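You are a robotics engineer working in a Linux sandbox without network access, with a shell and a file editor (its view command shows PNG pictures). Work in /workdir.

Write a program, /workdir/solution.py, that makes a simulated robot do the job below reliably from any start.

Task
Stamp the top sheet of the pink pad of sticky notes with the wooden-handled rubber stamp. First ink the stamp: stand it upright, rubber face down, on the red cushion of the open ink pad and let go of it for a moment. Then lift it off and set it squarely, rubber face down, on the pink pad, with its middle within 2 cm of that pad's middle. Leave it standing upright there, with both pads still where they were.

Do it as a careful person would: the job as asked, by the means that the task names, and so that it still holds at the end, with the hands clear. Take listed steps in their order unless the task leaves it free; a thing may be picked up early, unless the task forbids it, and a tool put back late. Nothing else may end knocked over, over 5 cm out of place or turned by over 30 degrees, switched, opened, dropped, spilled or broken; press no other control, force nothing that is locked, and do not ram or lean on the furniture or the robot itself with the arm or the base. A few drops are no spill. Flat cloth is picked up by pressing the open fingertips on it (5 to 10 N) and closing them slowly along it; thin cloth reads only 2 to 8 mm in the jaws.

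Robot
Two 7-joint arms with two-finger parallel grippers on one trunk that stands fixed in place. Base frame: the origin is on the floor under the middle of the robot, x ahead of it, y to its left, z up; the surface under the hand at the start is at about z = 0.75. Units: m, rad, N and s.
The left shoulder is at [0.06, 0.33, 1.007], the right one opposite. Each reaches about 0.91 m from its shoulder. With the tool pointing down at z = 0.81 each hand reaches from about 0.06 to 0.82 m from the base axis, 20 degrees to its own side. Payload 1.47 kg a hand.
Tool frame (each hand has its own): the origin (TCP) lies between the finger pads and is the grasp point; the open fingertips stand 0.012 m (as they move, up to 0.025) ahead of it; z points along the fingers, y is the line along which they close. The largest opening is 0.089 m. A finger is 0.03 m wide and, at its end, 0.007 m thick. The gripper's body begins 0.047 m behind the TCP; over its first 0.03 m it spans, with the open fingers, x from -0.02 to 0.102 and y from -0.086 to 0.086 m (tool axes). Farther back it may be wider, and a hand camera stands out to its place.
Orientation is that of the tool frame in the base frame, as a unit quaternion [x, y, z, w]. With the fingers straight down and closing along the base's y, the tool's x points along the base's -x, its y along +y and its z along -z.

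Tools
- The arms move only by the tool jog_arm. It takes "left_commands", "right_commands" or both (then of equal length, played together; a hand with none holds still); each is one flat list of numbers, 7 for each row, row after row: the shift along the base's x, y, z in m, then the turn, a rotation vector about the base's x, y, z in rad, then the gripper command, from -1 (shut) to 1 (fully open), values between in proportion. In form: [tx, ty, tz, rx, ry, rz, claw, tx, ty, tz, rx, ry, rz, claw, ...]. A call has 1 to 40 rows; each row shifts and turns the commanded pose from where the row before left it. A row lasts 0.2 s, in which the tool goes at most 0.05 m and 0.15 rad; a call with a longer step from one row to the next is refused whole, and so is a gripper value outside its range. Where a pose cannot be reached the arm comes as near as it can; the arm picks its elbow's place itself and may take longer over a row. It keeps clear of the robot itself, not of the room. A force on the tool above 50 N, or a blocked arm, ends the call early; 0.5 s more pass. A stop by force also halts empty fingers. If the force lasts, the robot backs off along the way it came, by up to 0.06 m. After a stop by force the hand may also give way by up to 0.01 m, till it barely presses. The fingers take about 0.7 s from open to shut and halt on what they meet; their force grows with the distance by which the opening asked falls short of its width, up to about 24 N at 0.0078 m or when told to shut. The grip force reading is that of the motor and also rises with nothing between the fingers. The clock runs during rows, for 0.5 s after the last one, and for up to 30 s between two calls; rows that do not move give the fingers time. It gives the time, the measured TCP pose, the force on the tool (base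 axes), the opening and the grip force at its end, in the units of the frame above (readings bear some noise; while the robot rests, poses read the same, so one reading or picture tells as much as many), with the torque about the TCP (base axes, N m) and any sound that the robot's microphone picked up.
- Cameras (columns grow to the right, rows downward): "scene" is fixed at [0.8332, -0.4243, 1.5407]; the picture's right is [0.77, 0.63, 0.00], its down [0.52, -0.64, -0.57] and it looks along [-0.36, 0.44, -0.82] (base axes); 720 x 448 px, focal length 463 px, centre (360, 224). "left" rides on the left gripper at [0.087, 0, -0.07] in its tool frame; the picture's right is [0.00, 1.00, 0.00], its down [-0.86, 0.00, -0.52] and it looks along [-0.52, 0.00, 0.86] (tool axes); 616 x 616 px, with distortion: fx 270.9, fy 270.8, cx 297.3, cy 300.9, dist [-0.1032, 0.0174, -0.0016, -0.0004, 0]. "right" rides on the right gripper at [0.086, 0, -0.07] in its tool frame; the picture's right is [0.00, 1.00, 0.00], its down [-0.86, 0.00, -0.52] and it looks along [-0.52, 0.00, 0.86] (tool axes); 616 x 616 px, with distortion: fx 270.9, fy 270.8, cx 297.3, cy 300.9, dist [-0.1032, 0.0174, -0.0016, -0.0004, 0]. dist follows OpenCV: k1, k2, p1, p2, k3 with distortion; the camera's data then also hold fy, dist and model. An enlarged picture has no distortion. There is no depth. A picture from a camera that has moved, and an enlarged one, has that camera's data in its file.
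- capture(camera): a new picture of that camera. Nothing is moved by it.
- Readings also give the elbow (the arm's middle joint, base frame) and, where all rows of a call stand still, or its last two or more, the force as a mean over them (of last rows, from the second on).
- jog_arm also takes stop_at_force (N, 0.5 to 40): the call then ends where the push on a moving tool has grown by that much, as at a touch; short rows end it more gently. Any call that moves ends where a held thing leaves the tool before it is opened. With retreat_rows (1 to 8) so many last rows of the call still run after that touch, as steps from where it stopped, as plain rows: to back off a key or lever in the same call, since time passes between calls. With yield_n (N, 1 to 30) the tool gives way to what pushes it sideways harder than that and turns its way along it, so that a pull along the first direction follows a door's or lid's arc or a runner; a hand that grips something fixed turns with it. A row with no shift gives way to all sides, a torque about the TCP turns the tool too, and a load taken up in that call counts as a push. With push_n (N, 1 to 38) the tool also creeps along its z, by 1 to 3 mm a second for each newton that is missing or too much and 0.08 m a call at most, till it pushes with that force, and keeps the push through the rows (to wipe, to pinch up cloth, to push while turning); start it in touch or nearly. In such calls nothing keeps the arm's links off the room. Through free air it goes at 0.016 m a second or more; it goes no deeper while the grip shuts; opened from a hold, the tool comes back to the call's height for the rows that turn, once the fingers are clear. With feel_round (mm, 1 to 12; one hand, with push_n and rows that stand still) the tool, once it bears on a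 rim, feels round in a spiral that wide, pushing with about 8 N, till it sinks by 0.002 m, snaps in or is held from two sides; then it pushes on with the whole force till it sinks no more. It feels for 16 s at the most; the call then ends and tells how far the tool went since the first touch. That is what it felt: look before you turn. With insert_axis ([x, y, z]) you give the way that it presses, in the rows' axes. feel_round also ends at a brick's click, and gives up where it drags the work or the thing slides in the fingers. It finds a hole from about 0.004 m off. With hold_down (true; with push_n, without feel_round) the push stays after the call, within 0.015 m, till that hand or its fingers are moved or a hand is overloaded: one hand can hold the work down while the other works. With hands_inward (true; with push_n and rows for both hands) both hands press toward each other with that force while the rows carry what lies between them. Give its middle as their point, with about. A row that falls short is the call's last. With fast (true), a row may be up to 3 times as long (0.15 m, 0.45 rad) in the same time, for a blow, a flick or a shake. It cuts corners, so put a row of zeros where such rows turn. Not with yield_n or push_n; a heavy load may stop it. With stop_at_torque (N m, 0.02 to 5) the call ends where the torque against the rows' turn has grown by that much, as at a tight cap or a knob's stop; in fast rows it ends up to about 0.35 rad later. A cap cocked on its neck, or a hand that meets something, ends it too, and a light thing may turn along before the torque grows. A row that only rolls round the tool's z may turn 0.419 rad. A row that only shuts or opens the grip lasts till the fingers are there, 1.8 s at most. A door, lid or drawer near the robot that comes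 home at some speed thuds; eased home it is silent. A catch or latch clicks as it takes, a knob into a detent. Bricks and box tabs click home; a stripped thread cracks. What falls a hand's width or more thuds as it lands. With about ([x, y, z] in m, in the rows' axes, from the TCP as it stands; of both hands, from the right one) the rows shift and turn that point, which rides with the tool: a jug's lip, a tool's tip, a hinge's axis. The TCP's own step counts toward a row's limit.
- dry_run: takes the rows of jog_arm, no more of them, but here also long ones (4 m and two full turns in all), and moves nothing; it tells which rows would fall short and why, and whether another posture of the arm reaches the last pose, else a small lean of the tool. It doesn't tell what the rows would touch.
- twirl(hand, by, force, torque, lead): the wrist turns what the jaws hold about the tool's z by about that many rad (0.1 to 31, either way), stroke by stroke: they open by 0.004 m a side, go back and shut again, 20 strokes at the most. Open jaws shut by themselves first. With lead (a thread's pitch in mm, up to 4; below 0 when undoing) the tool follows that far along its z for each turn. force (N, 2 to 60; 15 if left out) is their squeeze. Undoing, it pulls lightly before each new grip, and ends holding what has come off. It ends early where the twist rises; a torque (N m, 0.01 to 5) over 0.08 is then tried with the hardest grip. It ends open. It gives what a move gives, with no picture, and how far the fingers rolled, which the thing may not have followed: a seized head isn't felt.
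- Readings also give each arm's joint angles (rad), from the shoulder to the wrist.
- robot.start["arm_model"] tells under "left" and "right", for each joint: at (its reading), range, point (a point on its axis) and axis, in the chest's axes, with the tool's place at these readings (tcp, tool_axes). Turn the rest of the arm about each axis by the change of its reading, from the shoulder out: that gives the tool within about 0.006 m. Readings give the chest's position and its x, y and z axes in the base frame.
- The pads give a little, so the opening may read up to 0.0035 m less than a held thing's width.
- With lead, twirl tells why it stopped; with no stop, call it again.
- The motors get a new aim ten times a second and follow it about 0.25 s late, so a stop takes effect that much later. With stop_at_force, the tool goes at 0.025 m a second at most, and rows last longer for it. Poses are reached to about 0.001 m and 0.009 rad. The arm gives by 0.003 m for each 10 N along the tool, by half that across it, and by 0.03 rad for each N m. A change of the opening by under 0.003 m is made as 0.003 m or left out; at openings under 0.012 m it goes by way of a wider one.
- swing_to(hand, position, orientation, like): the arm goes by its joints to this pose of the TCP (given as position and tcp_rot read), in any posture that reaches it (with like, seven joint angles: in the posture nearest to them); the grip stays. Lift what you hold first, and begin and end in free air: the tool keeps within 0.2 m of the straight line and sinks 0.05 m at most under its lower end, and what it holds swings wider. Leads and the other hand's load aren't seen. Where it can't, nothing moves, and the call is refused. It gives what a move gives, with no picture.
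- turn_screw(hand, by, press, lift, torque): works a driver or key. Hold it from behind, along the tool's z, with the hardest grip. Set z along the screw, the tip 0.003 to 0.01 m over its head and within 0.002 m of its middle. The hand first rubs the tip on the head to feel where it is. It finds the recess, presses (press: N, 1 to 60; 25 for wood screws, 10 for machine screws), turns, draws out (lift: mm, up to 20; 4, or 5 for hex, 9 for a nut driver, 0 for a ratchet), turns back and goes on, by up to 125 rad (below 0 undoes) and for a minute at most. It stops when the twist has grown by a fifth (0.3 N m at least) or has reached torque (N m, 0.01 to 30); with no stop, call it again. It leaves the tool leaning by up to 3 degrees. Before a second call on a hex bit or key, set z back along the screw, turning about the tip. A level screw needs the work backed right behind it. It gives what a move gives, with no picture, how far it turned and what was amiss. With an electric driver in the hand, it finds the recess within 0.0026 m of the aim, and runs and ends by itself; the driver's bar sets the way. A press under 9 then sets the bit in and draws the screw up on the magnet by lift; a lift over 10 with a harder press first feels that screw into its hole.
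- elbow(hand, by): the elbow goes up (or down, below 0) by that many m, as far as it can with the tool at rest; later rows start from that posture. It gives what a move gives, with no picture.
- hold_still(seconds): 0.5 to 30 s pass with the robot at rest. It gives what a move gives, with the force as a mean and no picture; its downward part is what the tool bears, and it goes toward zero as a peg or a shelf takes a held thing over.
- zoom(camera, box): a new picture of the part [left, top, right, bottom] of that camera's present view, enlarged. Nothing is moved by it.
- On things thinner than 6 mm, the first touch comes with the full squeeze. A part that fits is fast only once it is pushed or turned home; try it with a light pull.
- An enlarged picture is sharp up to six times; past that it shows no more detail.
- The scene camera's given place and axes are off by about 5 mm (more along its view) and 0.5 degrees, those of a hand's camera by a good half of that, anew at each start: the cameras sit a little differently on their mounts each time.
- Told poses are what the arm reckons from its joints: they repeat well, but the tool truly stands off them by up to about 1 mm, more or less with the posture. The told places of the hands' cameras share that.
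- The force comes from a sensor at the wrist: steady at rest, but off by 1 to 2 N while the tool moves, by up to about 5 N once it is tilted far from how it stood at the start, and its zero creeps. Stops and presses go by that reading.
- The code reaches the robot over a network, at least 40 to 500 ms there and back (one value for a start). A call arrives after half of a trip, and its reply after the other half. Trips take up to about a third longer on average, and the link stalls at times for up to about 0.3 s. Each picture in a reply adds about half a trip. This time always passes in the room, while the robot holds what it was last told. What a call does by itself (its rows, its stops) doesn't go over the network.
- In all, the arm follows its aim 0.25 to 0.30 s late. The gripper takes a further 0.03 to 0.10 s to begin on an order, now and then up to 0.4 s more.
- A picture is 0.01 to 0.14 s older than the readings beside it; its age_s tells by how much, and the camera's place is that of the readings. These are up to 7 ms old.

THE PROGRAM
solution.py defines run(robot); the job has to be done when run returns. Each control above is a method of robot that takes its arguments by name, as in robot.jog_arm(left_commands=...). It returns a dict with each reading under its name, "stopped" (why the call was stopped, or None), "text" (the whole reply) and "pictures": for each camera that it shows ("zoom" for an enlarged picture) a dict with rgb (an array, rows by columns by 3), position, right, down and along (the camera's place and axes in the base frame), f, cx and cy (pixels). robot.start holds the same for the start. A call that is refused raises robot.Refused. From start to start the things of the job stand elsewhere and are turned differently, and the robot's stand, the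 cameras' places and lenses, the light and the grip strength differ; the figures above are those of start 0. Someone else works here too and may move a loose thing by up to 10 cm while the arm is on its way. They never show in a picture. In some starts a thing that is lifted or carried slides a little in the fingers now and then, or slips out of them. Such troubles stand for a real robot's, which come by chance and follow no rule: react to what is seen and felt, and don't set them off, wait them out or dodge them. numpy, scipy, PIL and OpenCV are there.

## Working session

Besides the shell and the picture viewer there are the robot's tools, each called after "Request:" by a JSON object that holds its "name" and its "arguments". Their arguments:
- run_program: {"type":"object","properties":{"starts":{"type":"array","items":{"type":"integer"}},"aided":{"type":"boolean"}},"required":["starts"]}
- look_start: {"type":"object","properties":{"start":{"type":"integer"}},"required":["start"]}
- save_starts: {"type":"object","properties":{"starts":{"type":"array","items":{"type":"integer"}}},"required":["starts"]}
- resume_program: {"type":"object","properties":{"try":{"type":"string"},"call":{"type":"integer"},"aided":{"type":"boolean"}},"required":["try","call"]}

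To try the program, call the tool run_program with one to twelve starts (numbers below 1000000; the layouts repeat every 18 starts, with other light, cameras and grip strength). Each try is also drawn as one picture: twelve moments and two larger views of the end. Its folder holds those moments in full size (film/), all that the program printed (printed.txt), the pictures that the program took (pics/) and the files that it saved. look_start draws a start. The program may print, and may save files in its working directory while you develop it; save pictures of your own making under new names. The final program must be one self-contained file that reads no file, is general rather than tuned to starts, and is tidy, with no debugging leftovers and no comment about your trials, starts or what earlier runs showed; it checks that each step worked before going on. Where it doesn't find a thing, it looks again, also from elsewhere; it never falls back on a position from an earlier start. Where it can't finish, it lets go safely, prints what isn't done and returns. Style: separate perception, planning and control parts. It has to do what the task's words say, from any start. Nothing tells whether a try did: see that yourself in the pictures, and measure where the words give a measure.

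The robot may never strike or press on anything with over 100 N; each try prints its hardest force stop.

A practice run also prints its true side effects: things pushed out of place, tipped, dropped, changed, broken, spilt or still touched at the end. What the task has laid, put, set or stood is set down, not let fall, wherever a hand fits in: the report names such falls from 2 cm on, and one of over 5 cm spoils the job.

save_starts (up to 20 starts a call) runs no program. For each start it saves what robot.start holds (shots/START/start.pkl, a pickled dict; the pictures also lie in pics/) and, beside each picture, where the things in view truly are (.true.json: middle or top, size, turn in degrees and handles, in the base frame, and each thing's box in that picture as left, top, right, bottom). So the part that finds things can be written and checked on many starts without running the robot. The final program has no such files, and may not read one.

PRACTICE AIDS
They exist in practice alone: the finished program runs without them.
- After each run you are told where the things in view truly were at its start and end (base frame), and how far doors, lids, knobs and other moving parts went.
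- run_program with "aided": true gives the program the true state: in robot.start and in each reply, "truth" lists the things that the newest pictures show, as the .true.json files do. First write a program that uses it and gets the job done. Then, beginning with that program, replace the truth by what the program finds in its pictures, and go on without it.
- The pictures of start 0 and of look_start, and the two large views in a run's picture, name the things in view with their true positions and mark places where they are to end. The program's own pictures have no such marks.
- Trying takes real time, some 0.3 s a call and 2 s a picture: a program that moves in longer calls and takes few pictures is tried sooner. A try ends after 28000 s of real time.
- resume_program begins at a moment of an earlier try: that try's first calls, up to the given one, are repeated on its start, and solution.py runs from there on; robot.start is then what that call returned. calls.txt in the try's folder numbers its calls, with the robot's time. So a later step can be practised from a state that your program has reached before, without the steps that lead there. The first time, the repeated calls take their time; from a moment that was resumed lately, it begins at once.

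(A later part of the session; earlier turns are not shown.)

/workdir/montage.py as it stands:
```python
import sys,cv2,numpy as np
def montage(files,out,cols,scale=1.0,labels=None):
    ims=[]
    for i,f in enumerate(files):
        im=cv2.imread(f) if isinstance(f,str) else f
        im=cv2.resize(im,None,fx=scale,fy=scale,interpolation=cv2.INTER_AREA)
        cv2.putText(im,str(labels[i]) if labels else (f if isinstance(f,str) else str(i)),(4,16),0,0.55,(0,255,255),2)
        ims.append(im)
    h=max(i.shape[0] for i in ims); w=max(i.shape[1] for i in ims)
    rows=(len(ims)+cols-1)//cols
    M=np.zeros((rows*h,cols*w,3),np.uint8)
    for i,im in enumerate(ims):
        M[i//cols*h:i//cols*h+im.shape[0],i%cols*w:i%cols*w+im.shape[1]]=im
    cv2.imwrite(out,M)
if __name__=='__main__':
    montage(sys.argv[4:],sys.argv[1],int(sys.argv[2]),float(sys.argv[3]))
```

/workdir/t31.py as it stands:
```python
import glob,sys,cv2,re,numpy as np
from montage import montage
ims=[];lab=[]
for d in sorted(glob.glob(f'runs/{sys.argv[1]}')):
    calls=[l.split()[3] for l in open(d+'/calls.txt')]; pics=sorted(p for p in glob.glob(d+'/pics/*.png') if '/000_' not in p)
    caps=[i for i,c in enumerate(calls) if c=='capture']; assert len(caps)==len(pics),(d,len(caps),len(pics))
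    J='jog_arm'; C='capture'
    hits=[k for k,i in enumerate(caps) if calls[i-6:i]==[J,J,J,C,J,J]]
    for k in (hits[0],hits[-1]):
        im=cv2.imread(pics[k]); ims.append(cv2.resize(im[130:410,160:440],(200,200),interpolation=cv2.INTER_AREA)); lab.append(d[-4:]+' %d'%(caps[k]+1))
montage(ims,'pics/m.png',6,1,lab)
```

View /workdir/pics/m.png

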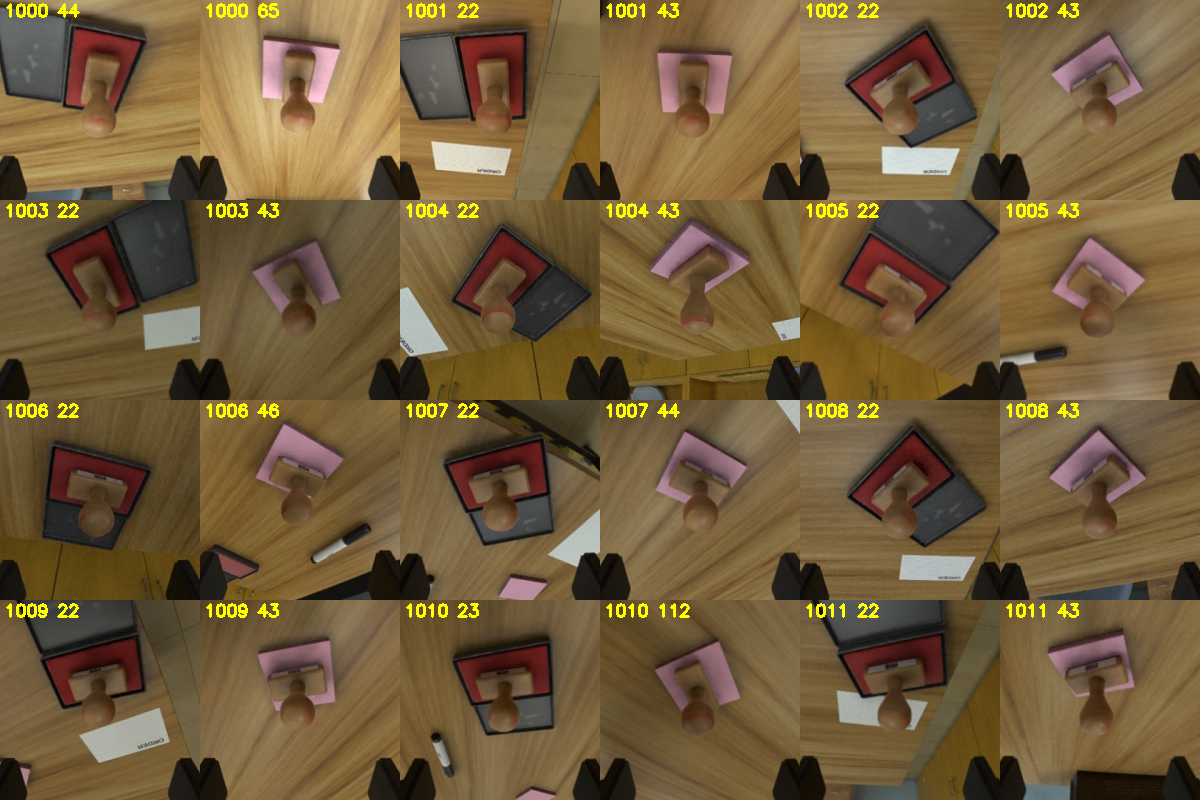

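Request:
{"name": "run_program", "arguments": {"starts": [1012,1013,1014,1015,1016,1017]}}

```text
start 1012: the program ran to its end; ended at 130 s after 69 calls; force stops 0; side effects: none; picture: runs/026_start1012/film.png
truly, at the start (base frame, m): rubber stamp middle [0.762, -0.101, 0.789], turned -85.0 degrees; ink pad top [0.559, 0.093, 0.764], turned 123.0 degrees; sticky notes middle [0.573, -0.458, 0.755], turned -46.0 degrees; ink pad middle [0.529, 0.073, 0.758], turned 123.0 degrees; marker pen middle [0.515, -0.25, 0.759], turned -86.0 degrees; order card middle [0.718, 0.115, 0.75], its own corners [[0.685, 0.181, 0.75], [0.676, 0.054, 0.75], [0.751, 0.049, 0.75], [0.76, 0.176, 0.75]], 100% lying open
truly, at the end (base frame, m): rubber stamp middle [0.575, -0.457, 0.799], turned 48.0 degrees; ink pad top [0.559, 0.093, 0.764], turned 123.0 degrees; sticky notes middle [0.573, -0.458, 0.755], turned -46.0 degrees; marker pen middle [0.515, -0.25, 0.759], turned -86.0 degrees
Trying again: stopped in row 14 (right hand): the held thing left the tool; the commanded pose is now the measured one
Done: the inked stamp stands on the pink pad.

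start 1013: the program ran to its end; ended at 71 s after 46 calls; force stops 0; side effects: none; picture: runs/026_start1013/film.png
truly, at the start (base frame, m): rubber stamp middle [0.558, -0.025, 0.789], turned -85.0 degrees; ink pad top [0.722, -0.057, 0.764], turned -75.0 degrees; sticky notes middle [0.66, -0.431, 0.755], turned 155.0 degrees; order card middle [0.718, 0.115, 0.75], its own corners [[0.685, 0.181, 0.75], [0.676, 0.054, 0.75], [0.751, 0.049, 0.75], [0.76, 0.176, 0.75]], 100% lying open; ink pad middle [0.757, -0.047, 0.758], turned -75.0 degrees; marker pen middle [0.515, -0.272, 0.759], turned -86.0 degrees
truly, at the end (base frame, m): rubber stamp middle [0.658, -0.434, 0.799], turned -114.0 degrees; ink pad top [0.722, -0.057, 0.764], turned -75.0 degrees; sticky notes middle [0.66, -0.431, 0.755], turned 155.0 degrees; marker pen middle [0.515, -0.272, 0.759], turned -86.0 degrees; red cord middle [0.792, -0.804, 1.011]; ink pad middle [0.757, -0.047, 0.758], turned -75.0 degrees
Done: the inked stamp stands on the pink pad.

start 1014: the program ran to its end; ended at 58 s after 44 calls; force stops 0; side effects: none; picture: runs/026_start1014/film.png
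truly, at the start (base frame, m): rubber stamp middle [0.626, -0.057, 0.789], turned -85.0 degrees; ink pad top [0.597, 0.079, 0.764], turned 64.0 degrees; sticky notes middle [0.697, -0.415, 0.755], turned 155.0 degrees; marker pen middle [0.565, -0.171, 0.759], turned -86.0 degrees; ink pad middle [0.564, 0.095, 0.758], turned 64.0 degrees; order card middle [0.768, 0.115, 0.75], its own corners [[0.735, 0.181, 0.75], [0.726, 0.054, 0.75], [0.801, 0.049, 0.75], [0.81, 0.176, 0.75]], 100% lying open
truly, at the end (base frame, m): rubber stamp middle [0.697, -0.415, 0.799], turned -115.0 degrees; ink pad top [0.597, 0.079, 0.764], turned 64.0 degrees; sticky notes middle [0.697, -0.415, 0.755], turned 155.0 degrees; marker pen middle [0.565, -0.171, 0.759], turned -86.0 degrees
Done: the inked stamp stands on the pink pad.

start 1015: the program ran to its end; ended at 65 s after 44 calls; force stops 0; side effects: none; picture: runs/026_start1015/film.png
truly, at the start (base frame, m): rubber stamp middle [0.647, 0.09, 0.789], turned -85.0 degrees; ink pad top [0.432, 0.132, 0.764], turned -90.0 degrees; sticky notes middle [0.74, -0.031, 0.755], turned 143.0 degrees; marker pen middle [0.408, -0.12, 0.759], turned -86.0 degrees; ink pad middle [0.468, 0.132, 0.758], turned -90.0 degrees; order card middle [0.768, 0.115, 0.75], its own corners [[0.735, 0.181, 0.75], [0.726, 0.054, 0.75], [0.801, 0.049, 0.75], [0.81, 0.176, 0.75]], 100% lying open
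truly, at the end (base frame, m): rubber stamp middle [0.739, -0.032, 0.799], turned -129.0 degrees; ink pad top [0.432, 0.132, 0.764], turned -90.0 degrees; sticky notes middle [0.74, -0.031, 0.755], turned 143.0 degrees; order card middle [0.768, 0.115, 0.75], its own corners [[0.735, 0.181, 0.75], [0.726, 0.054, 0.75], [0.801, 0.049, 0.75], [0.81, 0.176, 0.75]], 100% lying open; ink pad middle [0.468, 0.132, 0.758], turned -90.0 degrees; marker pen middle [0.408, -0.12, 0.759], turned -86.0 degrees
Done: the inked stamp stands on the pink pad.

start 1016: the program ran to its end; ended at 64 s after 47 calls; force stops 0; side effects: none; picture: runs/026_start1016/film.png
truly, at the start (base frame, m): rubber stamp middle [0.532, -0.088, 0.789], turned -85.0 degrees; ink pad top [0.544, 0.021, 0.764], turned 75.0 degrees; sticky notes middle [0.773, -0.27, 0.755], turned -141.0 degrees; ink pad middle [0.509, 0.031, 0.758], turned 75.0 degrees; marker pen middle [0.515, -0.275, 0.759], turned -86.0 degrees; order card middle [0.718, 0.065, 0.75], its own corners [[0.685, 0.131, 0.75], [0.676, 0.004, 0.75], [0.751, -0.001, 0.75], [0.76, 0.126, 0.75]], 100% lying open
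truly, at the end (base frame, m): rubber stamp middle [0.773, -0.271, 0.799], turned -141.0 degrees; ink pad top [0.544, 0.021, 0.764], turned 75.0 degrees; sticky notes middle [0.773, -0.27, 0.755], turned -141.0 degrees; marker pen middle [0.515, -0.275, 0.759], turned -86.0 degrees; order card middle [0.718, 0.065, 0.75], its own corners [[0.685, 0.131, 0.75], [0.676, 0.004, 0.75], [0.751, -0.001, 0.75], [0.76, 0.126, 0.75]], 100% lying open; ink pad middle [0.509, 0.031, 0.758], turned 75.0 degrees
Done: the inked stamp stands on the pink pad.

start 1017: the program ran to its end; ended at 59 s after 44 calls; force stops 0; side effects: none; picture: runs/026_start1017/film.png
truly, at the start (base frame, m): rubber stamp middle [0.407, 0.015, 0.789], turned -85.0 degrees; ink pad top [0.609, -0.012, 0.764], turned 51.0 degrees; sticky notes middle [0.59, -0.279, 0.755], turned 130.0 degrees; ink pad middle [0.581, 0.011, 0.758], turned 51.0 degrees; marker pen middle [0.372, -0.12, 0.759], turned -86.0 degrees; order card middle [0.768, 0.115, 0.75], its own corners [[0.735, 0.181, 0.75], [0.726, 0.054, 0.75], [0.801, 0.049, 0.75], [0.81, 0.176, 0.75]], 100% lying open
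truly, at the end (base frame, m): rubber stamp middle [0.59, -0.279, 0.799], turned -141.0 degrees; ink pad top [0.609, -0.012, 0.764], turned 51.0 degrees; sticky notes middle [0.59, -0.279, 0.755], turned 130.0 degrees; marker pen middle [0.372, -0.12, 0.759], turned -86.0 degrees; ink pad middle [0.581, 0.011, 0.758], turned 51.0 degrees
Done: the inked stamp stands on the pink pad.
```

```bash
cd /workdir; python3 t31.py '026_*'; cp pics/m.png pics/m1.png; python3 - <<'E'
import cv2,numpy as np
a=cv2.imread('pics/m1.png'); f=[cv2.resize(cv2.imread(f'runs/{r}/film.png')[:600],(1200,562)) for r in ('026_start1012','025_start1000')]
cv2.imwrite('pics/m.png',np.vstack([a[:,:1200],*f]))
E
cmp solution.py final.py && cmp solution.py runs/026_start1017/solution.py && echo same; grep -nE "open\(|truth|pickle|start [0-9]|TODO|debug" solution.py; grep -n "print(" solution.py
```

```text
same
1137:                print(f"Trying again: {setback}")
1153:            print(f"Not done: the stamp was not stood on the {left}, as {reason}.")
1156:        print("Done: the inked stamp stands on the pink pad.")
```

View /workdir/pics/m.png

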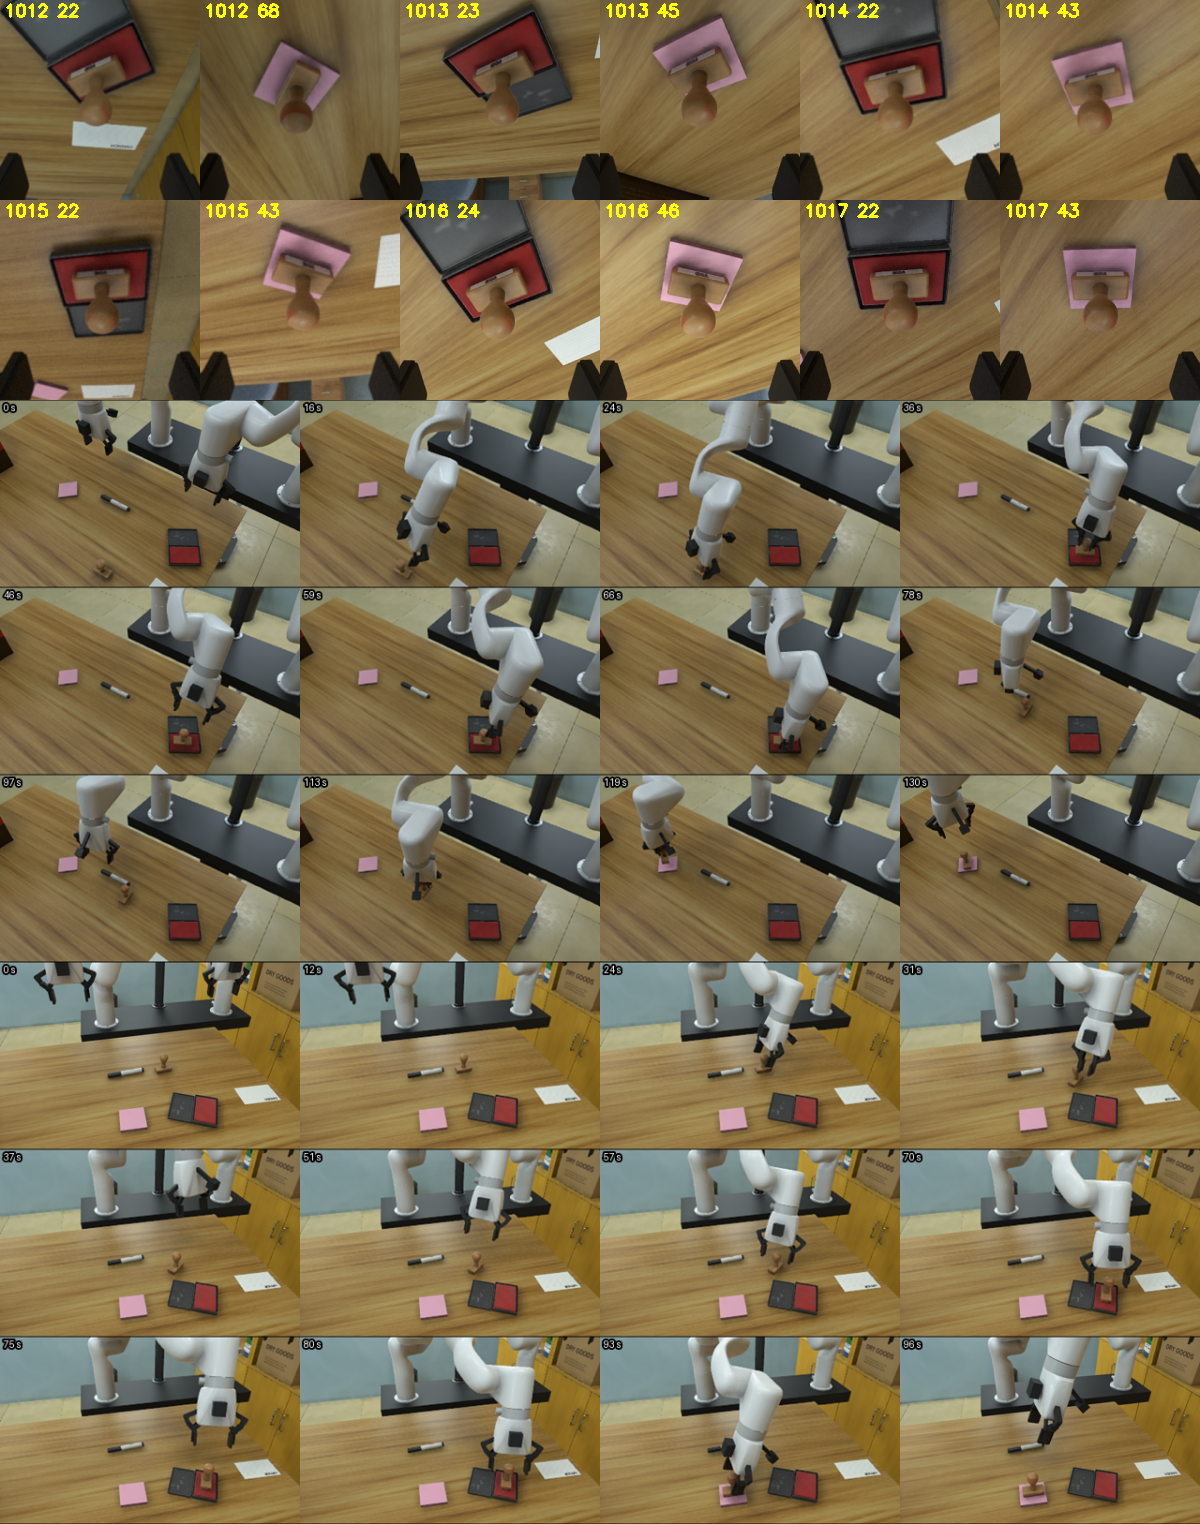

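```bash
cd /workdir; awk '$2>60 && $2<112{printf "%s:%s(%s) ", $1,$4,$2}' runs/025_start1010/calls.txt; echo; awk '/^(4[0-9]|5[0-9]|6[0-9]) /' runs/022_start253/log.txt | grep -E "pick_up|put_aside" | cut -d' ' -f1,2,4 | tr '\n' ';'
```

```text
36:jog_arm(61.4) 37:jog_arm(63.0) 38:jog_arm(64.4) 39:jog_arm(66.0) 40:swing_to(68.0) 41:jog_arm(69.2) 42:capture(69.4) 43:jog_arm(71.5) 44:capture(71.8) 45:capture(77.1) 46:jog_arm(78.5) 47:swing_to(82.0) 48:dry_run(82.3) 49:jog_arm(83.7) 50:capture(84.0) 51:dry_run(84.8) 52:jog_arm(85.8) 53:jog_arm(90.0) 54:capture(90.3) 55:jog_arm(92.5) 56:jog_arm(94.1) 57:jog_arm(96.2) 58:jog_arm(100.0) 59:jog_arm(104.7) 60:jog_arm(105.7) 61:jog_arm(107.3) 62:jog_arm(108.9) 63:jog_arm(110.4) 64:swing_to(111.8) 
45 jog_a hover_over_stamp<pick_up;46 capture hover_over_stamp<pick_up;48 jog_a pick_up<stand_stamp_on;49 jog_a pick_up<stand_stamp_on;50 capture stamp_at_fingers<pick_up;51 jog_a pick_up<stand_stamp_on;52 jog_a pick_up<stand_stamp_on;53 jog_a carry_over<put_aside;54 jog_a put_aside<stand_stamp_on;55 jog_a put_aside<stand_stamp_on;56 jog_a put_aside<stand_stamp_on;57 jog_a put_aside<stand_stamp_on;58 jog_a put_aside<stand_stamp_on;59 jog_a put_aside<stand_stamp_on;60 jog_a let_go<put_aside;61 jog_a let_go<put_aside;
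```

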